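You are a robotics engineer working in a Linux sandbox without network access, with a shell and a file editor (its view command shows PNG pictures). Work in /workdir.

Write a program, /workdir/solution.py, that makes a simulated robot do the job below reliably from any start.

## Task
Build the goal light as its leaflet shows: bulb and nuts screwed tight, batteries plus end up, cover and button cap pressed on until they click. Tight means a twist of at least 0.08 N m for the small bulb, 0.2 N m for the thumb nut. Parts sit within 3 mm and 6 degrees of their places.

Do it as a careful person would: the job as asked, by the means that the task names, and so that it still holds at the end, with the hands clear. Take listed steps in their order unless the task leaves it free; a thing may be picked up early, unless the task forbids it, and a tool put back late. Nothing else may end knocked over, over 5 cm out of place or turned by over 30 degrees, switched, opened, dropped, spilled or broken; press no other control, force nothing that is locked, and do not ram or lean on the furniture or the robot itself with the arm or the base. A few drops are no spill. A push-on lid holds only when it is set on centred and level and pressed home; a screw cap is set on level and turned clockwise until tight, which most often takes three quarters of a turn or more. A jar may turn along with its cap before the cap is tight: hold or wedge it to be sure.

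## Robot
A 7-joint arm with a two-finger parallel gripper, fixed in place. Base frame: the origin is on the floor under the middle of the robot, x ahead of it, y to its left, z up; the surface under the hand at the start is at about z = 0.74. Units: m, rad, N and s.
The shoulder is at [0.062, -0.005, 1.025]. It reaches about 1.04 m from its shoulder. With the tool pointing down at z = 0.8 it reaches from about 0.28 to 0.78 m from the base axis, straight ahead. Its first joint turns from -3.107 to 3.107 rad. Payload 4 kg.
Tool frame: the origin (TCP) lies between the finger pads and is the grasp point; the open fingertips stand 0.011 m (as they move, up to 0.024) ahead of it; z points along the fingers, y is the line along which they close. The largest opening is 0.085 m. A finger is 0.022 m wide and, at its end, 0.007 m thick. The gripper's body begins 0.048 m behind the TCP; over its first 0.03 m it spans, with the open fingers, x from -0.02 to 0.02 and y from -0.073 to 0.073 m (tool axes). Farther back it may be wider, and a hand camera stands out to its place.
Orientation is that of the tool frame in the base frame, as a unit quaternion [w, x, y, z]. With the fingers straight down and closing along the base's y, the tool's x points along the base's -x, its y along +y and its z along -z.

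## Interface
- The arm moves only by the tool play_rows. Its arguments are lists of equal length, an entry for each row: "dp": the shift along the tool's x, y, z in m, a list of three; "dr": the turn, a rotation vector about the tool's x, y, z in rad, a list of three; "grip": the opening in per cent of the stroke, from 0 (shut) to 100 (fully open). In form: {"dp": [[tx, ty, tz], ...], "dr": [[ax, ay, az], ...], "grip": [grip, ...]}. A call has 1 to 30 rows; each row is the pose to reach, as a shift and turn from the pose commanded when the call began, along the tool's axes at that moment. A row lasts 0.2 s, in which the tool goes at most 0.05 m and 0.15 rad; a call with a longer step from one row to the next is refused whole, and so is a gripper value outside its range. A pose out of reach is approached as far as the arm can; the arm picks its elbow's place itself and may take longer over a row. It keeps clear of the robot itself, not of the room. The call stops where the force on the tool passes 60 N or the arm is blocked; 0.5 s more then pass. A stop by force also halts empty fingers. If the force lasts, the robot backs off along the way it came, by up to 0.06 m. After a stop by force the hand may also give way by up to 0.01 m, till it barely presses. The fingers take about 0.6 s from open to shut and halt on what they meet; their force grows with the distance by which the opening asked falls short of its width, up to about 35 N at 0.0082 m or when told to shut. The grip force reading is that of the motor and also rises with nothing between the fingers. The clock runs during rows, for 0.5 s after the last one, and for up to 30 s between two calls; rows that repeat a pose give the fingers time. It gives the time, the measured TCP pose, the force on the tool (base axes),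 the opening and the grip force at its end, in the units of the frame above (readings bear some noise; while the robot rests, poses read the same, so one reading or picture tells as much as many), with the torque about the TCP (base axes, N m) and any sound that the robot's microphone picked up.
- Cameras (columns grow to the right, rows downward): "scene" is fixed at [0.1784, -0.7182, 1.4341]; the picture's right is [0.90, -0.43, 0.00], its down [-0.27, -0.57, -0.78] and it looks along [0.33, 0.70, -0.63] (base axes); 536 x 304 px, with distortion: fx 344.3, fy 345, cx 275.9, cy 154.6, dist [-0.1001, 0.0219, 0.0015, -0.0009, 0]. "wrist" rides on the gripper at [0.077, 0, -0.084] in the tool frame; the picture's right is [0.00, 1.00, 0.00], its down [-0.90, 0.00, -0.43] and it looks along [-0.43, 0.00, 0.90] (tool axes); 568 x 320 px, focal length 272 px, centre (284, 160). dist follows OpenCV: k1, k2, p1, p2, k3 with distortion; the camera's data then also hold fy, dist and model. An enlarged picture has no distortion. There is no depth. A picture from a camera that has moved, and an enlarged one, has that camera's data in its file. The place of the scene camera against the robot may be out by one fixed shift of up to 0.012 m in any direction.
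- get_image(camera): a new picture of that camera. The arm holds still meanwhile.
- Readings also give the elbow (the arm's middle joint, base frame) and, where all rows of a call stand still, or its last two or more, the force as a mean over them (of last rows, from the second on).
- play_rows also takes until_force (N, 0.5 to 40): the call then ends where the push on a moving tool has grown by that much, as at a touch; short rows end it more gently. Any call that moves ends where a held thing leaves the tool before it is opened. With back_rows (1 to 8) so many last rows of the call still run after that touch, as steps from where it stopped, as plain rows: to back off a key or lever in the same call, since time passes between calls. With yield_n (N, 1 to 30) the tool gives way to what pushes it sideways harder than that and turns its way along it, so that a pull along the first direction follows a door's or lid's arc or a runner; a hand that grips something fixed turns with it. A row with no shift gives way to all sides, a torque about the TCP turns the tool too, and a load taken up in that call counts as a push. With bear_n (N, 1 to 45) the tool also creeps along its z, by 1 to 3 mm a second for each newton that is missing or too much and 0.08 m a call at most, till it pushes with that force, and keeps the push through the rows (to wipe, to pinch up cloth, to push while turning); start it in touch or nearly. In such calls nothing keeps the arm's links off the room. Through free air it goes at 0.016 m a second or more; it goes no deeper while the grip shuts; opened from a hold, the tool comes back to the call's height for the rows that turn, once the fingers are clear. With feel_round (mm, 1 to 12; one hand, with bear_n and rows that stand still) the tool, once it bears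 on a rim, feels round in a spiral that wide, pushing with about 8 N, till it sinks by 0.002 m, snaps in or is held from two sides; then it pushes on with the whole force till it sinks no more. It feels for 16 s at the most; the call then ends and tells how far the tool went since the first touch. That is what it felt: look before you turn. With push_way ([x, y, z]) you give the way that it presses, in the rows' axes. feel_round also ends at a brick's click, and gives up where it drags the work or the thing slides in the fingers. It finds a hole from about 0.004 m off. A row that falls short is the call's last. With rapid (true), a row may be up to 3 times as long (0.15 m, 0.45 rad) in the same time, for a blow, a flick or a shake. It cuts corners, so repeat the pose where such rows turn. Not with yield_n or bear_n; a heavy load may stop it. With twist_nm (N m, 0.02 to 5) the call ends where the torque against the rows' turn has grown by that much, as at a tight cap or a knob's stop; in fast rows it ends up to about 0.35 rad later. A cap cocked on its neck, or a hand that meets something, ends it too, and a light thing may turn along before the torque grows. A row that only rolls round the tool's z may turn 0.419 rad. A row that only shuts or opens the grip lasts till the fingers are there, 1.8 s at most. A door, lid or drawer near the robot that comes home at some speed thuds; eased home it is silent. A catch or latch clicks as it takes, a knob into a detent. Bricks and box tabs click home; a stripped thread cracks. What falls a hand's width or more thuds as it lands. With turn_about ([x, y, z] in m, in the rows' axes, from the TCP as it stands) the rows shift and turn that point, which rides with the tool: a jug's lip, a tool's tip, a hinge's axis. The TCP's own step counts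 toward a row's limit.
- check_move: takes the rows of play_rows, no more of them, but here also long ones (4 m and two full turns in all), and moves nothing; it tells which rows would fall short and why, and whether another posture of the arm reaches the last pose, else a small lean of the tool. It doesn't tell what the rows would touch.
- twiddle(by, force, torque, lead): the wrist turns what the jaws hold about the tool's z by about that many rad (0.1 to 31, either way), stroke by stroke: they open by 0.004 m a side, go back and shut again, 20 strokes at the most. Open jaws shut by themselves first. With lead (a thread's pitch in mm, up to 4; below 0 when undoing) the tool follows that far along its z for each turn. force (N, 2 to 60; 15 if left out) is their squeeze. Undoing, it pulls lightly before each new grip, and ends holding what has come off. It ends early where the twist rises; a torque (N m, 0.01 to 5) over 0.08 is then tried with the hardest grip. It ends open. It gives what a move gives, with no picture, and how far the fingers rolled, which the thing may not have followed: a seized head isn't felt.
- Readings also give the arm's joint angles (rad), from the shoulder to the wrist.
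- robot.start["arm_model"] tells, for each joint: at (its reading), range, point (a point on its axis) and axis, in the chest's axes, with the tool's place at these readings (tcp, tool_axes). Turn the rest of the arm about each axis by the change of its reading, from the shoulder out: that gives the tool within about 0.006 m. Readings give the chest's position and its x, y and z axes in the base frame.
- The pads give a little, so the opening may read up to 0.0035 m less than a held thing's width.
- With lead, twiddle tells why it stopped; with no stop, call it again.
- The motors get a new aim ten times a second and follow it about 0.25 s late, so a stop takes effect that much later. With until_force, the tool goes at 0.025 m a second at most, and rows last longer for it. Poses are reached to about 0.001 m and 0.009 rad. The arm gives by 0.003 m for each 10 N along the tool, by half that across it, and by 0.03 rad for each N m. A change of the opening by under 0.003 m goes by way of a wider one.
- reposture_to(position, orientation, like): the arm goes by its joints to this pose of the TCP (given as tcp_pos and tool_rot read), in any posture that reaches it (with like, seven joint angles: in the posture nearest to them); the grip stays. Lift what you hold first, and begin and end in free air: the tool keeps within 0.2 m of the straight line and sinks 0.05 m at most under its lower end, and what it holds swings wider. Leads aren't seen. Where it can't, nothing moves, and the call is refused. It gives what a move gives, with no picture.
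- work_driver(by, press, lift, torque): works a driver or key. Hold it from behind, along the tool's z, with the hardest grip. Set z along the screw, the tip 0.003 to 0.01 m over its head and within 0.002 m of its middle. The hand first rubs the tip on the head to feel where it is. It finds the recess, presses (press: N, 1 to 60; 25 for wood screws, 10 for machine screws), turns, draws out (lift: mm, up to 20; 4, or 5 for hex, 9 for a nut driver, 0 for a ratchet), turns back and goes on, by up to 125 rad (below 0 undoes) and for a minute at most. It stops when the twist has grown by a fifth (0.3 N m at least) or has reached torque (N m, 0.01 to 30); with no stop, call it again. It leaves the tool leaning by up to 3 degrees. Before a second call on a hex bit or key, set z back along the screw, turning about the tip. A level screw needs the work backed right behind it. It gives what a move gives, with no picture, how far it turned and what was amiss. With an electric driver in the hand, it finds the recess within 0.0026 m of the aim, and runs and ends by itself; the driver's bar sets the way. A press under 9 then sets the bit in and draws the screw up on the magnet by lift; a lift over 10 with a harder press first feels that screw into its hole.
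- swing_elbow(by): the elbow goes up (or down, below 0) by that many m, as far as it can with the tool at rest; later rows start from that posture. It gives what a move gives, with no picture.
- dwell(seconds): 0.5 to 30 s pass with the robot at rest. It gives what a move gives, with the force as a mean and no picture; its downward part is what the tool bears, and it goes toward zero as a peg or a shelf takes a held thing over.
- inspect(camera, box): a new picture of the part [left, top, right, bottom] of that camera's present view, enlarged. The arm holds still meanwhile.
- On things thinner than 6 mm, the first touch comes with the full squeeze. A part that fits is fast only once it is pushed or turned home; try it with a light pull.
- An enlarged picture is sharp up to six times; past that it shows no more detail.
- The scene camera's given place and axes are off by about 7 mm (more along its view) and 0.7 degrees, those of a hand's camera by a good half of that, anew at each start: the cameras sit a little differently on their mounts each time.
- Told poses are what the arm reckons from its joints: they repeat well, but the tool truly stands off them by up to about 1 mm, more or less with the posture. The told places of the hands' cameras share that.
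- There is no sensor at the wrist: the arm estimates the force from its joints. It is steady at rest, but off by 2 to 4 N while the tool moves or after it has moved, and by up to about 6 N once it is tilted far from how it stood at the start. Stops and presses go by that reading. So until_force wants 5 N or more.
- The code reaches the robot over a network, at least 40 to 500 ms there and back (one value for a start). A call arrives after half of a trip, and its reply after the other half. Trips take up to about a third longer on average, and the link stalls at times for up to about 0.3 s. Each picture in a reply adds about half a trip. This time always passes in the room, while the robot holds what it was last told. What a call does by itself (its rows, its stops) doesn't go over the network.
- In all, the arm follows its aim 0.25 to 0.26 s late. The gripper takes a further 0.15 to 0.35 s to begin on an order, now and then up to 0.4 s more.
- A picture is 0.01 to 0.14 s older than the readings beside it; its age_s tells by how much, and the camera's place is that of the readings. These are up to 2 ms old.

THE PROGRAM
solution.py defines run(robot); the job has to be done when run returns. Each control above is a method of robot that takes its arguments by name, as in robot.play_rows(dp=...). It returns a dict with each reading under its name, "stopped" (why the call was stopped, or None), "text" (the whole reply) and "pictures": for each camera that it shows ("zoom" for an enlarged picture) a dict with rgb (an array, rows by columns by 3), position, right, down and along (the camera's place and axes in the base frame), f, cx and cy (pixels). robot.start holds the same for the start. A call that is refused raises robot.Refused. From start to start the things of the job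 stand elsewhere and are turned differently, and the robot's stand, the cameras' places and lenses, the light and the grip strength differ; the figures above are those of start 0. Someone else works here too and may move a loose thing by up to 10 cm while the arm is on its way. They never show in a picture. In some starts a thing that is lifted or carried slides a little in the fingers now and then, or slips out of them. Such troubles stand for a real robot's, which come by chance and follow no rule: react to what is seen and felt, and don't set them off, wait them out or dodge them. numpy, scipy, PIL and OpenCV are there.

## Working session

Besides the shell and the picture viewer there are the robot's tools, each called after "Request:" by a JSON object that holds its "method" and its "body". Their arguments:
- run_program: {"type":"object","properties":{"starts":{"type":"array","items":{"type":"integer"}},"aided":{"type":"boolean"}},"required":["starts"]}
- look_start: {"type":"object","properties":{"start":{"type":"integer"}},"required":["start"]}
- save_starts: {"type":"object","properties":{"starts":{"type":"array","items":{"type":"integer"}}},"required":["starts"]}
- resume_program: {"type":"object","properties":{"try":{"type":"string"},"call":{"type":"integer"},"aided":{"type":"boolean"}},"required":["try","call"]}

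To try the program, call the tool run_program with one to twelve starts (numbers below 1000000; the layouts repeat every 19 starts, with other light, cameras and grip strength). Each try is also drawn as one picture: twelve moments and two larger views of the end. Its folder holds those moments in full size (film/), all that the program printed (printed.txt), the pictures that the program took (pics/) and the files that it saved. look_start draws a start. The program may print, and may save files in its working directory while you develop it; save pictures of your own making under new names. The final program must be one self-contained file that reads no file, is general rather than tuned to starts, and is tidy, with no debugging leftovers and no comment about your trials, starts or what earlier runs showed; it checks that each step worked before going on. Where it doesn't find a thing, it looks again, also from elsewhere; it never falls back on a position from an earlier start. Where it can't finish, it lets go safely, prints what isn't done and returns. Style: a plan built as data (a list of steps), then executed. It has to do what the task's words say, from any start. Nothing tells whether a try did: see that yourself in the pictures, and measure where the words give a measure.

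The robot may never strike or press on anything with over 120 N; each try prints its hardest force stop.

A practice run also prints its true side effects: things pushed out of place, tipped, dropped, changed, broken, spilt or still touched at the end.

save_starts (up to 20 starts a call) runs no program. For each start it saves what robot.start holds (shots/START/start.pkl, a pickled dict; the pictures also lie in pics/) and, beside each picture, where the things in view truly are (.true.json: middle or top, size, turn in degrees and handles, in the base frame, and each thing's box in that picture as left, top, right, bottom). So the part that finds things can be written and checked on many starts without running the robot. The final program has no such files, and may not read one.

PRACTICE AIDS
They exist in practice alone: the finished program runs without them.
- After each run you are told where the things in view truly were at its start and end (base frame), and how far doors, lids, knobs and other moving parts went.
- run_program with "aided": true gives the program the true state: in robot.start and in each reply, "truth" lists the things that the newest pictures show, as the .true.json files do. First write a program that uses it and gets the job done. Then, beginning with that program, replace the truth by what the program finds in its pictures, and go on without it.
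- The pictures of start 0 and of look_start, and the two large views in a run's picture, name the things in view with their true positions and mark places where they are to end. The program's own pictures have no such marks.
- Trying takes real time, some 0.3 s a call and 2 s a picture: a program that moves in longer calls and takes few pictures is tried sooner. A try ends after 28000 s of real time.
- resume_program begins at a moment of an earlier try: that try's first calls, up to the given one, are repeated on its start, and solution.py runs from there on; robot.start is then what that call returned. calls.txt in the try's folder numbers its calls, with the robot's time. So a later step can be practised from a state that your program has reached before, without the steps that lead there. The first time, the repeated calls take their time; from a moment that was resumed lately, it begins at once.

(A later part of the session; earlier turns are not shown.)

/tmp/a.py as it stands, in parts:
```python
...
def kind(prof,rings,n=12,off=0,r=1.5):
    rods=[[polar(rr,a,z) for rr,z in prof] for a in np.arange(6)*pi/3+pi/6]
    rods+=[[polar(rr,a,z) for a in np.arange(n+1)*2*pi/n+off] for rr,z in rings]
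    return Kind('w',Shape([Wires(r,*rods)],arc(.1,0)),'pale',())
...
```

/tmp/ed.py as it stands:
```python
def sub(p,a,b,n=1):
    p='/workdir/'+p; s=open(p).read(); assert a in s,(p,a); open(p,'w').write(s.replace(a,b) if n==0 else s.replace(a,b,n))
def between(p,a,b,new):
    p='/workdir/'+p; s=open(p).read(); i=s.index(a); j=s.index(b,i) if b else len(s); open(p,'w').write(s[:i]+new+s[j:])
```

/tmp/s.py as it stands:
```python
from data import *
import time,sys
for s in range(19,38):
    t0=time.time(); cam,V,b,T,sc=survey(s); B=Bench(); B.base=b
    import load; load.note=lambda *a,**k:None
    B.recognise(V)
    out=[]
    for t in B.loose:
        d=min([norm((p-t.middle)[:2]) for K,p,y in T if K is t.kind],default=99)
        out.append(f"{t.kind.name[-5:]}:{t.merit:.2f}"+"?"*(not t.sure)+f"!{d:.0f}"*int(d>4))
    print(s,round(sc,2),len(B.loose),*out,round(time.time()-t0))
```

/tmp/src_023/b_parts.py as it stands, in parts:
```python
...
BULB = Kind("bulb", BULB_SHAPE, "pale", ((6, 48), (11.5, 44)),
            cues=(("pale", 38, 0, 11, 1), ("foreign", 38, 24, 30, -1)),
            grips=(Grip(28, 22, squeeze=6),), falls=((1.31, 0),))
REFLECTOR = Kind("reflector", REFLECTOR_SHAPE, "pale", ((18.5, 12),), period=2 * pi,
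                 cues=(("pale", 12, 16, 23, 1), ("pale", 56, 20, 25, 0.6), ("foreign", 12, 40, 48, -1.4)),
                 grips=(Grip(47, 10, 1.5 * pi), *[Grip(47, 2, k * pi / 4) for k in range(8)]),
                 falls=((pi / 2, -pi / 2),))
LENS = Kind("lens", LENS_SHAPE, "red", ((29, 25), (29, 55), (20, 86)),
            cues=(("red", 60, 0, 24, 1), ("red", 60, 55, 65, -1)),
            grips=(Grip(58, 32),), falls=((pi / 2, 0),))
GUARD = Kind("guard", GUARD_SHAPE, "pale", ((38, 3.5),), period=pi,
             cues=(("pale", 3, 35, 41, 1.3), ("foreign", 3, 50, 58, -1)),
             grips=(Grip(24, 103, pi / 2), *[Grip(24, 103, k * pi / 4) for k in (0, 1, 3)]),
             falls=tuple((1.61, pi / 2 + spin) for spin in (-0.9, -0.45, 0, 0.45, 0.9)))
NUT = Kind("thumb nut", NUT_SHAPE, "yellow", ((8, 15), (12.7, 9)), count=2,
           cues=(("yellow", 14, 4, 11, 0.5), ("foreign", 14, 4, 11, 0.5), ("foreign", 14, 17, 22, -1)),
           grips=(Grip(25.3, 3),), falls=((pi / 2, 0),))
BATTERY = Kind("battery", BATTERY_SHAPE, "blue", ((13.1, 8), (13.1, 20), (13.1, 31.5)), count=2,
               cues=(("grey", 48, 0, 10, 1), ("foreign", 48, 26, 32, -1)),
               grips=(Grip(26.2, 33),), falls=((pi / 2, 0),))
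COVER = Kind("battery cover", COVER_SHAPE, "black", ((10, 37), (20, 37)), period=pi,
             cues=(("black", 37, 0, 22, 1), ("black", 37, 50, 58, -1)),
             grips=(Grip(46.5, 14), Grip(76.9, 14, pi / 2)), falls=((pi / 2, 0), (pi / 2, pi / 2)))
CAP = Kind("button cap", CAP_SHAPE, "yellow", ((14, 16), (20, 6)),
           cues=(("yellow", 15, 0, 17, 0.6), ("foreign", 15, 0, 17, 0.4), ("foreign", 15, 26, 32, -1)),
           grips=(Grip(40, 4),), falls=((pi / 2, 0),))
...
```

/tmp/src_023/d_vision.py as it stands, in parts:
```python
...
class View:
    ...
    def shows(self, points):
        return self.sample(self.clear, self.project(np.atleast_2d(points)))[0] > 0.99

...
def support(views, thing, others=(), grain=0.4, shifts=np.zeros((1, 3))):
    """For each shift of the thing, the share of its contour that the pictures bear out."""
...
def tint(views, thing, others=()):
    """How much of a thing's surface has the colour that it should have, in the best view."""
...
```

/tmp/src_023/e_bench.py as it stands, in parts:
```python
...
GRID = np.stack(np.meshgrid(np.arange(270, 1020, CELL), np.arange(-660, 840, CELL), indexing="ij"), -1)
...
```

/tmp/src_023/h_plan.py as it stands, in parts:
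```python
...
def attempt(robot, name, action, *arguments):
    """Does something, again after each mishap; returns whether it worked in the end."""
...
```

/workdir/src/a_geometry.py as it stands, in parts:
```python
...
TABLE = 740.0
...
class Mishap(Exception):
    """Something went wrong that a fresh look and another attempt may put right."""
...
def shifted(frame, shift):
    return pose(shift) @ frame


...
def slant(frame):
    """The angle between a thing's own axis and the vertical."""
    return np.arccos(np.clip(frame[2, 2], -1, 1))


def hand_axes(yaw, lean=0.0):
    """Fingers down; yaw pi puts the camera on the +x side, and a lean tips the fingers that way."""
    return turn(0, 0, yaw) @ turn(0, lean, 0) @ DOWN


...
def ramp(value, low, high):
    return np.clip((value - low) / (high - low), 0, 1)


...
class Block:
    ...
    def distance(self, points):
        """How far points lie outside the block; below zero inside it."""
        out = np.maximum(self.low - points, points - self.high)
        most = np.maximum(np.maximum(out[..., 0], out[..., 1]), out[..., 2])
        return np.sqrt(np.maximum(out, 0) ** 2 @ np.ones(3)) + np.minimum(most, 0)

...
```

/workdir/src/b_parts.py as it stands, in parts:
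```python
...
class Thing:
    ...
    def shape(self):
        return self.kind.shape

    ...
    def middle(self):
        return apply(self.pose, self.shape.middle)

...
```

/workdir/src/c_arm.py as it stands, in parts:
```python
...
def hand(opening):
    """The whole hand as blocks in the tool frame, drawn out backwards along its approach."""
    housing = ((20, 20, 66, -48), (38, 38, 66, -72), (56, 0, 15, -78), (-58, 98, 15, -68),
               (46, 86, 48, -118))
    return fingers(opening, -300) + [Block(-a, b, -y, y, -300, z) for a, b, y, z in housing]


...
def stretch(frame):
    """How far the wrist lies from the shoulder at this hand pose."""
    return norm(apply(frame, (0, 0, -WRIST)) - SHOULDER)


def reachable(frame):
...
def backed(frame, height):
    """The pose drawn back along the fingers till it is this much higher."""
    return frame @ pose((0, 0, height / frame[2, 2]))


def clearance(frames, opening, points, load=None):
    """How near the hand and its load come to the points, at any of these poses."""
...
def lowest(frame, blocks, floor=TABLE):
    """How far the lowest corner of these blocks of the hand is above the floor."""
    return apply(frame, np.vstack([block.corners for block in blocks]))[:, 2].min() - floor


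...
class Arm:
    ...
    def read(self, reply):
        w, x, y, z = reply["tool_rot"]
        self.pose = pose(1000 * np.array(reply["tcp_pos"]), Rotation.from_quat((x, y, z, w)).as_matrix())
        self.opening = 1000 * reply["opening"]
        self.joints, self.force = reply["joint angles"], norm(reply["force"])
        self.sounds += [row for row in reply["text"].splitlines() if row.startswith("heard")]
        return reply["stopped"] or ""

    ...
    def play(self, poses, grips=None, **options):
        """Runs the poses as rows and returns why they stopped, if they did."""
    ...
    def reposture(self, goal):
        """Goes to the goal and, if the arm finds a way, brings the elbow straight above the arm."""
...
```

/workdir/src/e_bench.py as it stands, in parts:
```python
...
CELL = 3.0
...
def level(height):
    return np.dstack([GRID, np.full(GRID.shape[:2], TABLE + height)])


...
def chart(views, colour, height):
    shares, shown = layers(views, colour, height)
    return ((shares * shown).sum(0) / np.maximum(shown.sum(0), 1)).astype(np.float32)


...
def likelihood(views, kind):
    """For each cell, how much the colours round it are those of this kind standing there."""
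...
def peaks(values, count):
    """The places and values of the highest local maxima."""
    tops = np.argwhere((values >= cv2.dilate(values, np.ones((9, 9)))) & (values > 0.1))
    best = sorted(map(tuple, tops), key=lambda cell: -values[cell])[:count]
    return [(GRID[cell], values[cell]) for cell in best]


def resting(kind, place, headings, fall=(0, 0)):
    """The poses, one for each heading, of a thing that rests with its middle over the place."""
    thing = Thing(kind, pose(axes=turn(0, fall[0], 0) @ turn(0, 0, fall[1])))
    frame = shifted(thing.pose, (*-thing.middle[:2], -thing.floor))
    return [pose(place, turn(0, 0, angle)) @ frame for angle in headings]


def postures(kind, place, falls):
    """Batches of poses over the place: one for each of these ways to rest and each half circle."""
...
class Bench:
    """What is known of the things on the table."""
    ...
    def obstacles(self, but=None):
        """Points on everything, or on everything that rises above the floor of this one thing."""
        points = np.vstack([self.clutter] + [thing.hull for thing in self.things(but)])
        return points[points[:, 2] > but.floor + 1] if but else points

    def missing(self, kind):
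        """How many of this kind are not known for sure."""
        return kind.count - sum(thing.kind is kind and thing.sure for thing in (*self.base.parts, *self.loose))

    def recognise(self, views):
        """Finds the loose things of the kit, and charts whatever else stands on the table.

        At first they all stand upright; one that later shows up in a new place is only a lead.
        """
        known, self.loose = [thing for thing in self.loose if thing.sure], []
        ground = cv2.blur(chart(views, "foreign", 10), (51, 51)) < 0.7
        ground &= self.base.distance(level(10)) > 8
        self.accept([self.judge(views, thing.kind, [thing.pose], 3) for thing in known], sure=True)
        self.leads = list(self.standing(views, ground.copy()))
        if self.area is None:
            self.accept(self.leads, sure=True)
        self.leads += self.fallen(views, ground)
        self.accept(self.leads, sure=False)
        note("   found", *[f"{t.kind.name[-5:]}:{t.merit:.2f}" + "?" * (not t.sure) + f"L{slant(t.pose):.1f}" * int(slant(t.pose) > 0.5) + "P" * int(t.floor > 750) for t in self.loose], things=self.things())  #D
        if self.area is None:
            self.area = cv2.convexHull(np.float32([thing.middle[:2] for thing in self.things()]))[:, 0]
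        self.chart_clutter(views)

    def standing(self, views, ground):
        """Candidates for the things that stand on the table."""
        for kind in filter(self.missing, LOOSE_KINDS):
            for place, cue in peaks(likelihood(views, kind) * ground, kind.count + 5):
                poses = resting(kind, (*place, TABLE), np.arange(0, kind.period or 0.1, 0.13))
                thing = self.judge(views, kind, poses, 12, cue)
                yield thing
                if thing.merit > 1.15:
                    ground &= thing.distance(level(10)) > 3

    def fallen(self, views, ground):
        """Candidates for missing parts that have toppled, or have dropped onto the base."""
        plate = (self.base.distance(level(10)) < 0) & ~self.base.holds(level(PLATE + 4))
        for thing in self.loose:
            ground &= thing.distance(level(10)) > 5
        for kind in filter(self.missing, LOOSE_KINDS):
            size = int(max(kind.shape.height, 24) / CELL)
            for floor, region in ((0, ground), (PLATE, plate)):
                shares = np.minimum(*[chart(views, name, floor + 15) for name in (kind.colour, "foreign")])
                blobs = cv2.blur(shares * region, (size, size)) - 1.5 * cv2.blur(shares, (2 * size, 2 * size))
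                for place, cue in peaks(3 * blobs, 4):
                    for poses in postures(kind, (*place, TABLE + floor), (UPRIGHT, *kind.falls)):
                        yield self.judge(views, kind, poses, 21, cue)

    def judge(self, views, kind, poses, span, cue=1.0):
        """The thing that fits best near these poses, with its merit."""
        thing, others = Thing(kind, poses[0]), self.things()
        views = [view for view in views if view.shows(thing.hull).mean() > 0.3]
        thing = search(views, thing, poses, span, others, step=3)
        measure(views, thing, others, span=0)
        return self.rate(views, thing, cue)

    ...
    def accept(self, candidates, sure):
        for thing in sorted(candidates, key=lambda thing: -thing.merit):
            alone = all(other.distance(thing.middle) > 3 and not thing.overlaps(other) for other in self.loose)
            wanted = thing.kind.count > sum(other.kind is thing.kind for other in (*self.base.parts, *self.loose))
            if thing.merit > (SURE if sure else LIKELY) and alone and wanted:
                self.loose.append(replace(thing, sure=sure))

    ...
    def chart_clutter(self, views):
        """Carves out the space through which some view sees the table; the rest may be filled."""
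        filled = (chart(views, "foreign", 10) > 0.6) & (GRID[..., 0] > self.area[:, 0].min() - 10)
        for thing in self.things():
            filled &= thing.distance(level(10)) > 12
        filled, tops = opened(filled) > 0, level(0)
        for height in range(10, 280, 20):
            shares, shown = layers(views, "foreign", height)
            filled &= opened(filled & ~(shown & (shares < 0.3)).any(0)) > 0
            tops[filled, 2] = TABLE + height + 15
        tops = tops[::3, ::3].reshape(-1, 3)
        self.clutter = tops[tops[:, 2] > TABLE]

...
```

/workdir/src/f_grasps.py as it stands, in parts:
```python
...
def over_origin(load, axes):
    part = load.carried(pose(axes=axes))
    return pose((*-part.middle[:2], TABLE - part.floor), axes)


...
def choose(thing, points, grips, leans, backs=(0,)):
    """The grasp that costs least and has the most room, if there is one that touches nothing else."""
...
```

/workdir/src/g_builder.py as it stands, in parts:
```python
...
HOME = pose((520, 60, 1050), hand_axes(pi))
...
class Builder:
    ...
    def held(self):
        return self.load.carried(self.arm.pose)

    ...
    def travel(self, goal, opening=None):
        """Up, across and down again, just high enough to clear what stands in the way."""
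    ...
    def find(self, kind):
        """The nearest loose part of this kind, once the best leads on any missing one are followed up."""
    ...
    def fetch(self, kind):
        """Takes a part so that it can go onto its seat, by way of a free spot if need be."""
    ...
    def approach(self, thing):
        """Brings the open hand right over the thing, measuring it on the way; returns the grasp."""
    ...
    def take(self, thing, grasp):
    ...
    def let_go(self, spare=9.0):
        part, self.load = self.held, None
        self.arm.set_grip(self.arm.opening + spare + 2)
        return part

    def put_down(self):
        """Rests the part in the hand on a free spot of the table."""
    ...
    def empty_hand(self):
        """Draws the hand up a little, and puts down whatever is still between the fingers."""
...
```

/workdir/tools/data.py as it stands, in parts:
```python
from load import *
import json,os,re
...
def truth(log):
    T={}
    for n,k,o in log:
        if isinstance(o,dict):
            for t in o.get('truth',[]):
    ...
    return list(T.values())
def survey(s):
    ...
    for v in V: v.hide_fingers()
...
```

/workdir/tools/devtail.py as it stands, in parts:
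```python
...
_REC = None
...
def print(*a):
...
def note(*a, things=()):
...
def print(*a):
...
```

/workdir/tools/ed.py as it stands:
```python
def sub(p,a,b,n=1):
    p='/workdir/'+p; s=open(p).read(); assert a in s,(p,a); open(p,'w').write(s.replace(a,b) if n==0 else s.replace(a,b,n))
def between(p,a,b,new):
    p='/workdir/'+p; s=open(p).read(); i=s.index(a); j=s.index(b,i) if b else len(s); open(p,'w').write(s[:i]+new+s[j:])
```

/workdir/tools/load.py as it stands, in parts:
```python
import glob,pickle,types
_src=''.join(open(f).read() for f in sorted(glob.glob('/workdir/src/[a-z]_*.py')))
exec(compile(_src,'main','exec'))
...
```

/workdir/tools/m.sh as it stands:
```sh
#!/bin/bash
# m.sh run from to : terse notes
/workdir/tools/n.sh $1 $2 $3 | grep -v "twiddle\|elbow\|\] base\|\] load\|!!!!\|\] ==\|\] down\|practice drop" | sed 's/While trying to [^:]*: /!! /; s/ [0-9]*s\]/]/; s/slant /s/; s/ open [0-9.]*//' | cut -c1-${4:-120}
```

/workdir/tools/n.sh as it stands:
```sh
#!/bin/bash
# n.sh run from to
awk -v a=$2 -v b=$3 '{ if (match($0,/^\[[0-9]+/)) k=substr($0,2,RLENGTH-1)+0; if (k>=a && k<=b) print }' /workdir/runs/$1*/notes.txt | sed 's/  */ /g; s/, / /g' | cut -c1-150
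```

```bash
cd /workdir; sed "s#/workdir/src/#/tmp/src_023/#" tools/load.py > /tmp/load.py; cp tools/data.py /tmp/data.py; sed 's/range(19,38)/(19,20,25,28,32,37)/; s/+"?"\*(not t.sure)//' /tmp/s.py > /tmp/s_old.py; python3 /tmp/s_old.py | grep -v found; rm /tmp/load.py /tmp/data.py; cat > /tmp/b.py <<'E'
from data import *
for s in (19,32):
    cam,V,b,T,sc=survey(s)
    for K,p,y in T:
        if K in (BATTERY,LENS,REFLECTOR):
            B=Bench(); B.base=b; t=B.judge(V,K,resting(K,(*p[:2],TABLE),[y]),6); W=[v for v in V if v.shows(t.hull).mean()>.3]
            L=likelihood(V,K); i=np.unravel_index(norm(GRID-p[:2],axis=2).argmin(),L.shape)
            print(s,K.name,p,round(t.merit,2),support(W,t),round(tint(W,t),2),L[i],[(pl.tolist(),round(float(c),2)) for pl,c in peaks(L,7)])
E
tools/py /tmp/b.py
```

```text
19 0.85 11 n cap:1.48  rest:1.47 lens:1.39 cover:1.34 b nut:1.33 b nut:1.28 ector:1.22 guard:1.17 bulb:1.16 ttery:0.84!806 ttery:0.78 8
20 0.84 11 n cap:1.47  rest:1.45 lens:1.43 cover:1.39 b nut:1.33 ector:1.32 b nut:1.31 guard:1.17 bulb:1.17 ttery:1.15 ttery:1.12 8
25 0.84 11 n cap:1.46  rest:1.33 lens:1.32 b nut:1.28 cover:1.26 b nut:1.22 bulb:1.18 ttery:1.18 ector:1.12 guard:1.07 ttery:0.89!901 8
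28 0.85 11  rest:1.46 n cap:1.46 cover:1.44 b nut:1.35 lens:1.35 ector:1.30 b nut:1.29 guard:1.23 bulb:1.20 ttery:1.07 ttery:0.85!786 9
32 0.83 11 n cap:1.43  rest:1.31 cover:1.28 b nut:1.22 bulb:1.19 b nut:1.16 guard:1.07 ttery:0.97 lens:0.95 ttery:0.93 ector:0.90!4 13
37 0.84 11 n cap:1.45  rest:1.44 cover:1.40 lens:1.37 b nut:1.33 b nut:1.27 guard:1.21 bulb:1.18 ector:1.16 ttery:0.93 ttery:0.89 8
19 reflector [457. 150. 768.] 1.22 [0.61] 0.84 0.8409691 [([714.0, -495.0], 1.0), ([459.0, 153.0], 0.95), ([711.0, -600.0], 0.79), ([786.0, -495.0], 0.77), ([756.0, -495.0], 0.68), ([459.0, 246.0], 0.63), ([714.0, -639.0], 0.6)]
19 lens [650. 234. 786.] 1.43 [0.83] 0.67 0.7594703 [([639.0, 234.0], 0.82)]
19 battery [394. -18. 765.] 0.63 [0.44] 0.07 0.9387891 [([393.0, -18.0], 0.94), ([696.0, 12.0], 0.94), ([417.0, -69.0], 0.89), ([561.0, -495.0], 0.77), ([792.0, -465.0], 0.69), ([942.0, -291.0], 0.68), ([648.0, -408.0], 0.66)]
19 battery [419. -70. 765.] 0.81 [0.47] 0.19 0.8691116 [([393.0, -18.0], 0.94), ([696.0, 12.0], 0.94), ([417.0, -69.0], 0.89), ([561.0, -495.0], 0.77), ([792.0, -465.0], 0.69), ([942.0, -291.0], 0.68), ([648.0, -408.0], 0.66)]
32 reflector [345. 228. 768.] 1.18 [0.58] 0.7 0.5272926 [([453.0, 561.0], 0.94), ([768.0, -351.0], 0.94), ([765.0, -552.0], 0.75), ([594.0, -381.0], 0.74), ([837.0, -348.0], 0.65), ([765.0, -441.0], 0.63), ([978.0, 42.0], 0.62)]
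32 lens [758. 533. 786.] 1.19 [0.68] 0.31 0.20580237 [([735.0, 513.0], 0.57)]
32 battery [ 730. -111.  765.] 0.95 [0.56] 0.22 0.90155184 [([750.0, 294.0], 0.97), ([891.0, -300.0], 0.92), ([729.0, -108.0], 0.9), ([723.0, 102.0], 0.89), ([279.0, -204.0], 0.78), ([744.0, -609.0], 0.77), ([528.0, 504.0], 0.73)]
32 battery [724. 101. 765.] 0.99 [0.53] 0.28 0.89056957 [([750.0, 294.0], 0.97), ([891.0, -300.0], 0.92), ([729.0, -108.0], 0.9), ([723.0, 102.0], 0.89), ([279.0, -204.0], 0.78), ([744.0, -609.0], 0.77), ([528.0, 504.0], 0.73)]
```

```bash
cd /workdir; cat > /tmp/e.py <<'E'
from ed import *
between('src/e_bench.py','        known, self.loose = [thing','        self.accept(self.leads, sure=False)','''        known, self.loose, first = [thing for thing in self.loose if thing.sure], [], self.area is None
        ground = 1 - 0.6 * ramp(norm(GRID - self.base.middle[:2], axis=2), 400, 520)
        ground *= (cv2.blur(chart(views, "foreign", 10), (51, 51)) < 0.7) & (self.base.distance(level(10)) > 8)
        self.accept([self.judge(views, thing.kind, [thing.pose], 3) for thing in known], sure=True)
        self.leads = list(self.standing(views, ground.copy()))
        self.accept(self.leads * first, sure=True)
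        self.leads += self.fallen(views, ground, first)
''')
sub('src/e_bench.py','''        if self.area is None:
            self.area''','''        if first:
            self.area''')
sub('src/e_bench.py','ground &= thing.distance(level(10)) > 3','ground *= thing.distance(level(10)) > 3')
sub('src/e_bench.py','ground &= thing.distance(level(10)) > 5','ground *= thing.distance(level(10)) > 5')
sub('src/e_bench.py','def fallen(self, views, ground):','def fallen(self, views, ground, upright):')
sub('src/e_bench.py','''            size = int(max(kind.shape.height, 24) / CELL)
''','''            size, falls = int(max(kind.shape.height, 24) / CELL), (UPRIGHT, *kind.falls * (not upright))
''')
sub('src/e_bench.py','''                    for poses in postures(kind, (*place, TABLE + floor), (UPRIGHT, *kind.falls)):
                        yield''','''                    for poses in postures(kind, (*place, TABLE + floor), falls):
                        yield''')
E
tools/py /tmp/e.py; tools/py /tmp/s.py; cat > /tmp/b.py <<'E'
from load import *
import time
# stress surveys with dropped parts
for run,call,K,P in (('023_start17',54,BULB,(830,138)),('023_start17',190,REFLECTOR,(431,244)),('023_start17',273,REFLECTOR,(431,244))):
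    pass
for run in ('023_start18','023_start38','023_start39'):
    print(run); print(*[l[:150] for l in open(glob.glob(f'runs/{run}/notes.txt')[0]).read().splitlines() if 'DROP' in l or '==' in l and False],sep='\n')
E
tools/py /tmp/b.py
```

```text
19 0.85 10 n cap:1.48  rest:1.47 lens:1.39 cover:1.34 b nut:1.33 b nut:1.28 ector:1.21 bulb:1.16 guard:1.13 ttery:0.78? 11
20 0.84 11 n cap:1.47  rest:1.45 lens:1.43 cover:1.39 b nut:1.33 b nut:1.31 ector:1.30 bulb:1.16 ttery:1.15 ttery:1.12 guard:1.07 10
21 0.85 11 n cap:1.43 lens:1.43  rest:1.42 cover:1.38 b nut:1.33 b nut:1.29 ector:1.19 guard:1.18 bulb:1.16 ttery:1.12 ttery:1.11 11
22 0.85 11 n cap:1.51  rest:1.41 lens:1.39 cover:1.32 b nut:1.30 ector:1.29 b nut:1.27 bulb:1.26 ttery:1.15 guard:1.12 ttery:1.10 10
23 0.85 11 n cap:1.48  rest:1.45 b nut:1.41 lens:1.37 cover:1.33 b nut:1.28 ector:1.25 ttery:1.24 bulb:1.19 guard:1.18 ttery:1.14 10
24 0.85 11 n cap:1.48  rest:1.47 cover:1.38 b nut:1.35 b nut:1.30 lens:1.29 ector:1.24 ttery:1.22 ttery:1.21 bulb:1.19 guard:1.11 10
25 0.84 11 n cap:1.46  rest:1.33 lens:1.32 b nut:1.28 cover:1.26 b nut:1.22 ttery:1.18 bulb:1.17 ector:1.11 guard:1.05 ttery:0.81? 9
26 0.85 11  rest:1.42 n cap:1.40 lens:1.38 cover:1.31 ector:1.31 b nut:1.28 b nut:1.26 bulb:1.25 ttery:1.16 ttery:1.08 guard:0.97? 15
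27 0.86 11 n cap:1.49  rest:1.47 lens:1.40 cover:1.39 b nut:1.33 b nut:1.31 ector:1.29 bulb:1.20 guard:1.16 ttery:1.12 ttery:1.12 10
28 0.85 10  rest:1.46 n cap:1.46 cover:1.42 b nut:1.35 lens:1.35 b nut:1.29 ector:1.27 bulb:1.19 guard:1.14 ttery:1.07 14
29 0.83 11 n cap:1.47  rest:1.44 cover:1.41 lens:1.33 b nut:1.28 b nut:1.24 ector:1.24 bulb:1.23 guard:1.17 ttery:1.15 ttery:1.08 9
30 0.86 11 n cap:1.47  rest:1.46 cover:1.39 lens:1.38 b nut:1.34 b nut:1.28 ttery:1.25 ector:1.24 bulb:1.24 guard:1.23 ttery:1.18 12
31 0.85 11 lens:1.37 cover:1.32!4  rest:1.31 b nut:1.30 n cap:1.29 ector:1.26 b nut:1.23 bulb:1.20 ttery:1.15 ttery:1.14 guard:1.08 10
32 0.83 11 n cap:1.43  rest:1.31 cover:1.27 b nut:1.22 bulb:1.18 b nut:1.16 ector:1.12 guard:1.04 lens:1.07? ttery:0.97? ttery:0.93? 8
33 0.83 11  rest:1.40 n cap:1.39 lens:1.35 cover:1.33 b nut:1.26 b nut:1.26 ector:1.22 bulb:1.18 ttery:1.12 ttery:1.12 guard:1.05 11
34 0.84 11 n cap:1.46  rest:1.44 lens:1.40 cover:1.40 b nut:1.33 ector:1.26 b nut:1.25 ttery:1.21 bulb:1.15 guard:1.15 ttery:0.98? 10
35 0.83 11 n cap:1.47  rest:1.45 cover:1.40 lens:1.39 b nut:1.34 b nut:1.31 ector:1.27 ttery:1.14 ttery:1.11 bulb:1.07 guard:1.07 11
36 0.85 11 n cap:1.44  rest:1.43 lens:1.42 b nut:1.35 cover:1.34 b nut:1.30 ector:1.25 guard:1.15 ttery:1.12 ttery:1.11 bulb:1.08 9
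37 0.84 11 n cap:1.45  rest:1.44 cover:1.40 lens:1.37 b nut:1.33 b nut:1.27 bulb:1.17 ector:1.16 guard:1.14 ttery:0.93? ttery:0.89? 10
023_start18
[39 69s]   DROP at [537.0, 420.0, 815.9] []
[369 637s]   DROP at [401.0, 216.1, 902.0] []
[423 723s]   DROP at [521.3, 297.0, 1012.6] ['heard: thud']
[594 1176s]   DROP at [553.7, 237.2, 897.9] ['heard: thud']
[648 1285s]   DROP at [581.5, 99.1, 850.7] []
[717 1417s]   DROP at [672.6, 98.8, 909.4] []
023_start38
[78 188s]   DROP at [570.9, 34.7, 873.2] []
[221 454s]   DROP at [570.3, 35.3, 901.0] []
[305 592s]   DROP at [409.2, 258.9, 1013.1] ['heard: thud']
[483 961s]   DROP at [546.5, -293.1, 839.5] []
[565 1088s]   DROP at [424.5, -70.1, 1028.7] []
[620 1184s]   DROP at [531.6, -89.3, 891.8] ['heard: thud']
[701 1324s]   DROP at [633.5, -392.1, 881.2] ['heard: thud']
[772 1432s]   DROP at [417.9, -319.1, 836.6] []
023_start39
[53 95s]   DROP at [569.1, 173.2, 855.4] []
[173 352s]   DROP at [569.9, 135.7, 900.4] []
[253 479s]   DROP at [504.8, 455.8, 988.0] []
[308 566s]   DROP at [568.9, 206.9, 868.9] ['heard: thud']
[651 1124s]   DROP at [432.0, 203.8, 887.3] []
[735 1254s]   DROP at [586.0, -18.2, 892.3] []
[880 1524s]   DROP at [601.4, -3.3, 881.7] ['heard: thud']
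[1020 1800s]   DROP at [537.9, -10.4, 848.6] []
```

```bash
cd /workdir; cat > /tmp/e.py <<'E'
from ed import *
sub('src/e_bench.py','self.area[:, 0].min() - 10)','self.area[:, 0].min() - 50)')
E
tools/py /tmp/e.py; cat > dev/tumble.py <<'E'

# ---- practice only: tips parts over on purpose, to exercise the recovery
import random as _random
_KINDS = (BULB, REFLECTOR, GUARD, NUT, BATTERY, COVER, CAP, LENS)
def _tumble(b, kind):
    global seat_grasp
    keep, arm = seat_grasp, b.arm
    thing = b.find(kind)
    leans = (-0.6, 0.6, 0.8, -0.8)
    def leaned(t, points):
        g = choose(t, points, t.kind.grips[:2], leans)
        return g and replace(g, direct=True)
    seat_grasp = leaned
    try: b.fetch(kind)
    finally: seat_grasp = keep
    points = b.bench.obstacles()
    for _ in range(4000):
        near = _random.random() < 0.5
        place = b.bench.base.middle[:2] + np.array([_random.uniform(-200, 110), _random.uniform(-300, 300)])
        gap = b.bench.base.distance(np.array([*place, TABLE + 10]))
        if not (gap < 50 if _tumble.near else gap > 70) or min(norm(t.middle[:2] - place) for t in b.bench.loose) < 75: continue
        axes = hand_axes(_random.uniform(0, 2 * pi), _random.choice((-1, 1)) * _random.uniform(0.8, 1.3))
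        f = shifted(over_origin(b.load, axes), (*place, _random.uniform(45, 110)))
        if slant(f @ b.load.pose) > 1.3 and reachable(f) and stretch(f) > 400 and stretch(backed(f, 30)) > 380 and lowest(f, hand(60)[6:]) > 25 and clearance([f], 85, points, b.load) > 20: break
    else: raise Mishap("no drop pose")
    b.travel(f)
    note("  DROP", kind.name, place, slant(f @ b.load.pose), b.held.floor - TABLE)
    b.let_go(spare=16)
    arm.play([arm.aim] * 4)
def _stand(b, kind):
    if b.unsure:
        b.empty_hand(); b.survey()
    b.unsure = True
    for _ in range(6):
        b.find(kind)
        bad = [t for t in b.bench.loose if t.kind is kind and t.sure and (slant(t.pose) > 0.1 or t.floor > TABLE + 5)]
        if b.bench.missing(kind): raise Mishap("one is missing")
        if not bad:
            b.unsure = False
            return note("  STANDS", kind.name)
        t = bad[0]; t.sure = False
        b.take(t, b.approach(t)); b.put_down()
    raise Mishap("rounds")
def run(robot):
    _random.seed(int(robot.start["pictures"]["scene"]["rgb"].sum()))
    b = Builder(robot)
    b.arm.reposture(HOME); b.survey(); b.unsure = False
    for kind in _KINDS:
        _tumble.near = _random.random() < 0.4
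        try:
            note("==", "tumble", kind.name); _tumble(b, kind)
        except Mishap as m: print("tumble:", m)
        b.unsure = True
        n = len(_REC.log)
        for k in range(4):
            try:
                _stand(b, kind); break
            except Mishap as m: print(kind.name, "!!", m)
        else:
            print("FAILED", kind.name); b.empty_hand()
    attempt(robot, "withdraw", b.withdraw)
E
python3 tools/build.py dev/tumble.py
```

```text
1816 lines
```

Request:
{"method": "run_program", "body": {"starts": [40,41]}}

```text
start 40: the program ran to its end; ended at 1465 s after 591 calls; force stops 0; side effects: gl bulb on the floor; picture: runs/025_start40/film.png
truly, at the start (base frame, m): lamp reflector middle [0.745, 0.486, 0.768], turned 60.0 degrees; red lens middle [0.4, 0.178, 0.786], turned 142.0 degrees; wire guard middle [0.486, 0.464, 0.798], turned -113.0 degrees; blue battery middle [0.633, -0.161, 0.765], turned 98.0 degrees; blue battery middle [0.753, 0.087, 0.765], turned 121.0 degrees; small bulb middle [0.756, 0.36, 0.764], turned 163.0 degrees; thumb nut middle [0.401, -0.095, 0.747], turned -29.0 degrees; thumb nut middle [0.474, 0.013, 0.747], turned -18.0 degrees; battery cover middle [0.648, -0.24, 0.758], turned 94.0 degrees; yellow button cap middle [0.743, -0.102, 0.749], turned 94.0 degrees; goal light base middle [0.62, 0.087, 0.769], turned -90.0 degrees; bulb rest middle [0.585, 0.285, 0.749], turned -90.0 degrees
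truly, at the end (base frame, m): lamp reflector middle [0.427, 0.296, 0.768], turned -128.0 degrees; red lens middle [0.458, 0.147, 0.786], turned -124.0 degrees; wire guard middle [0.486, 0.465, 0.798], turned -1.0 degrees; blue battery middle [0.633, -0.161, 0.765], turned 98.0 degrees; blue battery middle [0.45, 0.042, 0.765], turned -130.0 degrees; small bulb middle [0.312, 0.078, 0.014], turned 33.0 degrees; thumb nut middle [0.401, -0.095, 0.747], turned -29.0 degrees; battery cover middle [0.533, -0.161, 0.77], turned 156.0 degrees; yellow button cap middle [0.743, -0.102, 0.749], turned 94.0 degrees; goal light base middle [0.62, 0.087, 0.769], turned -90.0 degrees; bulb rest middle [0.585, 0.285, 0.749], turned -90.0 degrees; goal light leaflet middle [0.904, 0.118, 0.873], turned -95.0 degrees
truly, parts that move: neck spring turns from 0 (shut) to 10 (open) degrees: 0 at the start, 0 to 0 on the way, 0 at the end; right window handle turns from 0 (shut) to 90 (open) degrees: 0 at the start, 0 to 0 on the way, 0 at the end
[82] bulb !! no bulb is to be seen
[128] bulb !! no bulb is to be seen
[168] bulb !! no bulb is to be seen
[211] bulb !! no bulb is to be seen
[211] FAILED bulb
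[500] tumble: something has been moved
[591] cpu 546 sim 1465 calls 592

start 41: the program ran to its end; ended at 1519 s after 669 calls; force stops 0; side effects: none; picture: runs/025_start41/film.png
truly, at the start (base frame, m): lamp reflector middle [0.774, 0.383, 0.768], turned 7.0 degrees; red lens middle [0.39, 0.203, 0.786], turned -73.0 degrees; wire guard middle [0.593, 0.49, 0.798], turned 80.0 degrees; blue battery middle [0.473, -0.176, 0.765], turned -103.0 degrees; blue battery middle [0.478, -0.053, 0.765], turned 92.0 degrees; small bulb middle [0.684, 0.194, 0.764], turned 2.0 degrees; thumb nut middle [0.626, -0.132, 0.747], turned 7.0 degrees; thumb nut middle [0.536, -0.038, 0.747], turned -155.0 degrees; battery cover middle [0.63, -0.297, 0.758], turned -38.0 degrees; yellow button cap middle [0.375, -0.192, 0.749], turned 148.0 degrees; goal light base middle [0.57, 0.137, 0.769], turned -90.0 degrees; bulb rest middle [0.535, 0.335, 0.749], turned -90.0 degrees; goal light leaflet middle [0.87, 0.104, 0.873], turned -82.0 degrees
truly, at the end (base frame, m): lamp reflector middle [0.315, 0.34, 0.768], turned -131.0 degrees; red lens middle [0.396, 0.186, 0.786], turned -4.0 degrees; wire guard middle [0.399, -0.08, 0.798], turned -45.0 degrees; blue battery middle [0.473, -0.176, 0.765], turned -103.0 degrees; blue battery middle [0.451, 0.294, 0.765], turned -163.0 degrees; small bulb middle [0.396, 0.058, 0.764], turned 142.0 degrees; thumb nut middle [0.626, -0.132, 0.747], turned 7.0 degrees; thumb nut middle [0.682, -0.066, 0.747], turned 13.0 degrees; battery cover middle [0.673, 0.197, 0.758], turned -75.0 degrees; yellow button cap middle [0.541, 0.42, 0.749], turned 153.0 degrees; goal light base middle [0.57, 0.138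, 0.769], turned -90.0 degrees; bulb rest middle [0.538, 0.33, 0.749], turned -93.0 degrees; goal light leaflet middle [0.87, 0.104, 0.873], turned -82.0 degrees
truly, parts that move: neck spring turns from 0 (shut) to 10 (open) degrees: 0 at the start, 0 to 0 on the way, 0 at the end
[77] bulb !! the bulb is not in the fingers as it should be
[137] reflector !! a move was cut short (fell short)
[140] reflector !! a move was cut short (fell short)
[143] reflector !! a move was cut short (fell short)
[146] reflector !! a move was cut short (fell short)
[146] FAILED reflector
[262] thumb nut !! the fingers did not close on the thumb nut
[264] thumb nut !! a move was cut short (fell short)
[487] button cap !! the fingers met something on their way to the button cap
[528] button cap !! the fingers did not close on the button cap
[530] button cap !! a move was cut short (fell short)
[669] cpu 708 sim 1518 calls 670
```

```bash
cd /workdir; tools/m.sh 025_start40 0 2000 170 | grep -v "confirm\|closed" | sed 's/found.*\(.\{40\}\)$/found ..\1/'
```

```text
[26] calibrated True [619.76 135.09] [4.33 -1.1 7.32]
[26] found ..lb:1.24 ttery:1.20 ttery:1.08 guard:1.06
[26] take bulb s0.0 tilt 0.6 roll 0.05 w 28 back 0.0 room 40.0 leaves 0 direct
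[38] DROP bulb [548.45 67.47] 1.57 68.66
[54] found ..ry:1.23 b nut:1.20 ttery:1.15 guard:1.10
[63] identify bulb [814.18 -78.47 753.97] 0.82/s1.57/z0 0.80/s1.57/z0 0.80/s1.31/z0 0.75/s3.14/z0 | 0.77/s1.35/z14 0.77/s1.66/z0 0.78/s1.43/z10 0
[73] identify bulb [588.62 -425.25 753.97] 0.73/s1.57/z0 0.70/s1.57/z0 0.68/s1.31/z0 0.65/s0.00/z0 | 0.59/s0.26/z0 0.73/s1.61/z3 0.72/s1.50/z6 0.
[82] identify bulb [459.4 398.53 763.85] 0.71/s3.14/z0 0.52/s0.00/z0 -0.22/s1.57/z0 -0.25/s1.31/z0 | 0.55/s0.22/z2 0.62/s2.46/z0 0.70/s0.22/z1 -0
bulb !! no bulb is to be seen
[97] found ..ry:1.13 ttery:1.12 guard:1.11 bulb:0.75?
[106] identify bulb [502.53 470.53 753.97] 0.84/s1.57/z0 0.75/s0.00/z0 0.70/s1.31/z0 0.66/s3.14/z0 | 0.85/s0.85/z15 0.84/s1.61/z0 0.64/s0.51/z0 0
[116] identify bulb [487.09 474.57 752.53] 0.82/s1.31/z0 0.79/s1.57/z0 0.76/s0.00/z0 0.73/s1.31/z0 | 0.82/s0.43/z9 0.71/s1.31/z0 0.70/s1.59/z0 0.
[128] identify bulb [805.11 -55.32 763.85] 0.78/s3.14/z0 0.65/s1.57/z0 0.57/s1.31/z0 0.43/s0.00/z0 | 0.42/s0.23/z2 0.51/s2.68/z0 0.80/s1.56/z14 0
bulb !! no bulb is to be seen
[144] found ...18 ttery:1.13 guard:1.10 bulb:0.76?L1.6
[147] identify bulb [939.41 309.33 752.53] 0.85/s1.31/z0 0.85/s0.00/z0 0.81/s1.31/z0 0.78/s1.57/z0 | 0.76/s1.69/z0 0.67/s1.48/z0 0.75/s0.68/z0 0.
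[157] identify bulb [947.57 -62.84 769.91] 0.76/s1.57/z0 0.73/s0.00/z0 0.73/s1.31/z0 0.69/s1.31/z0 | 0.58/s0.26/z0 0.83/s1.51/z13 0.72/s0.16/z0 0
[168] identify bulb [587.92 -7.2 791.85] 0.79/s3.14/z28 0.65/s0.00/z28 -0.21/s1.31/z28 -0.21/s1.31/z28 | -0.24/s0.42/z18 -0.82/s2.89/z0 0.61/s0.2
bulb !! no bulb is to be seen
[182] found ...19 guard:1.08 ttery:1.08 bulb:0.79?L1.6
[191] identify bulb [287.95 346.52 753.97] 0.63/s1.57/z0 0.57/s1.31/z0 0.54/s1.31/z0 0.49/s0.00/z0 | 0.50/s1.42/z16 0.56/s1.56/z0 0.53/s1.29/z0 0
[201] identify bulb [911.96 -107.0 763.85] 0.66/s3.14/z0 0.56/s1.57/z0 0.55/s1.57/z0 0.43/s1.31/z0 | 0.68/s1.52/z0 0.63/s3.12/z0 0.54/s1.75/z0 0.
[211] identify bulb [515.34 524.98 763.85] 0.70/s3.14/z0 0.53/s0.00/z0 -0.25/s1.31/z0 -0.25/s1.31/z0 | 0.52/s0.21/z0 0.58/s2.69/z0 0.55/s0.19/z0 
bulb !! no bulb is to be seen
FAILED bulb
[212] take reflector s0.0 tilt 0.6 roll -2.72 w 47 back 0.0 room 40.0 leaves 0 direct
[225] DROP reflector [430.58 279.46] 1.78 67.85
[242] found ..15 guard:1.11 bulb:1.09?L1.3 ector:0.79?
[251] identify reflector [511.64 321.9 763.5] 1.22/s1.57/z0 0.88/s1.57/z0 0.80/s3.14/z0 0.79/s0.00/z0 | 1.25/s1.56/z0 1.25/s1.56/z0 0.92/s1.60/z0
[251] take reflector s1.57 tilt 0.57 roll -0.11 w 47 back 0.0 room 23.0 leaves 0 
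[265] put down [428.3 295.64 743.65] 0.15 740.18
[275] identify reflector [426.65 296.26 768.0] 1.35/s0.00/z0 1.09/s0.00/z0 0.93/s3.14/z0 0.93/s3.14/z0 | 1.35/s0.01/z0 1.35/s0.01/z0 1.09/s0.00/z
[275] STANDS reflector
[275] take guard s0.0 tilt 0.6 roll -0.86 w 24 back 0.0 room 40.0 leaves 0 direct
[288] DROP guard [511.67 109.1] 1.61 85.34
[304] found ..21 ttery:1.15 b nut:1.15 guard:0.90?L1.8
[313] identify guard [472.8 97.57 777.21] 1.08/s1.77/z0 1.00/s1.77/z0 0.86/s1.65/z0 0.79/s1.65/z0 | 1.19/s1.76/z2 1.19/s1.76/z2 1.09/s1.76/z3 1.1
[313] take guard s1.76 tilt 0.7 roll -1.41 w 24 back 0.0 room 13.06 leaves 0 
[328] put down [476.56 463.17 755.63] 0.26 740.33
[337] identify guard [485.73 464.66 798.5] 1.22/s0.00/z0 0.71/s2.12/z0 0.71/s2.12/z0 0.71/s1.65/z0 | 1.22/s0.00/z0 1.22/s0.00/z0 0.76/s2.01/z4 0.
[337] STANDS guard
[337] take thumb nut s0.0 tilt 0.6 roll -0.93 w 25.3 back 0.0 room 22.34 leaves 0 direct
[350] DROP thumb nut [451.39 -162.43] 1.64 56.2
[367] found ..20 guard:1.15 ttery:1.09 b nut:1.09?L1.6
[377] identify thumb nut [451.6 -162.82 752.62] 1.26/s1.57/z0 1.08/s1.57/z0 0.88/s0.00/z0 0.83/s3.14/z0 | 1.25/s1.55/z0 1.25/s1.55/z0 1.08/s1.58/
[377] take thumb nut s1.57 tilt 0.67 roll 0.98 w 25.3 back 0.0 room 16.09 leaves 0 
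[391] put down [504.67 -155.89 739.98] 0.0 739.98
[391] STANDS thumb nut
[391] take battery s0.0 tilt 0.6 roll 0.01 w 26.2 back 0.0 room 30.77 leaves 0 direct
[404] DROP battery [433.22 104.17] 1.47 57.59
[421] found ..uard:1.15 ttery:1.08?L1.6 bulb:0.76?L1.3
[430] identify battery [460.76 70.73 753.04] 1.26/s1.57/z0 1.15/s1.57/z0 0.73/s3.14/z0 0.43/s0.00/z0 | 1.25/s1.57/z0 1.26/s1.57/z0 1.15/s1.57/z0
[430] take battery s1.57 tilt 0.77 roll 2.13 w 26.2 back 0.0 room 23.85 leaves 0 
[444] put down [449.92 42.32 740.22] 0.01 740.22
[444] STANDS battery
[444] take battery cover s0.0 tilt 0.6 roll -1.11 w 46.5 back 0 room 18.74 leaves 0 direct
[456] DROP battery cover [560.3 -90.84] 1.52 48.34
[473] found ..er:1.18? b nut:0.82?L1.6 bulb:0.77?L3.1P
[482] identify battery cover [529.7 -133.08 768.29] 1.03/s0.00/z0 0.98/s3.14/z0 0.89/s1.57/z0 0.84/s1.57/z0 | 1.50/s0.27/z0 1.50/s0.27/z0 1.44/s
[482] take battery cover s0.27 tilt 0.17 roll 1.06 w 46.5 back 0 room 31.88 leaves 0 
[496] put down [521.57 -156.12 755.26] 0.0 755.07
[496] STANDS battery cover
[496] take button cap s0.0 tilt 0.6 roll 0.68 w 40 back 0.0 room 16.8 leaves 0 direct
tumble: something has been moved
[514] found .. n cap:1.49? cover:1.16? b nut:0.76?L1.6
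[523] identify button cap [742.63 -101.82 748.35] 1.52/s0.00/z0 1.24/s3.14/z0 0.81/s1.57/z0 0.78/s1.57/z0 | 1.53/s0.01/z0 1.52/s0.01/z0 1.15/s2.
[523] STANDS button cap
[523] take lens s0.0 tilt 0.6 roll 0.04 w 58 back 0.0 room 27.13 leaves 0 direct
[535] DROP lens [633.69 46.6] 1.67 108.95
[552] found ..ens:1.25?L1.6 cover:1.10? bulb:0.76?L1.6
[561] identify lens [754.87 -7.38 768.97] 1.07/s1.57/z0 1.05/s1.57/z0 0.80/s0.00/z0 | 0.87/s1.34/z0 0.98/s1.50/z0 0.90/s1.42/z0 1.06/s0.42/z6
[561] take lens s1.57 tilt 0.57 roll 0.06 w 58 back 0.0 room 15.95 leaves 0 
[564] take lens s1.57 tilt 0.57 roll -0.1 w 58 back 0.0 room 15.94 leaves 0 
[578] put down [454.81 157.48 747.29] 0.25 740.17
[588] identify lens [458.09 147.16 786.11] 1.51/s0.00/z0 0.84/s1.57/z0 0.82/s1.57/z0 | 1.51/s0.00/z1 1.51/s0.00/z1 0.84/s1.40/z0 0.90/s1.78/z0
[588] STANDS lens
```

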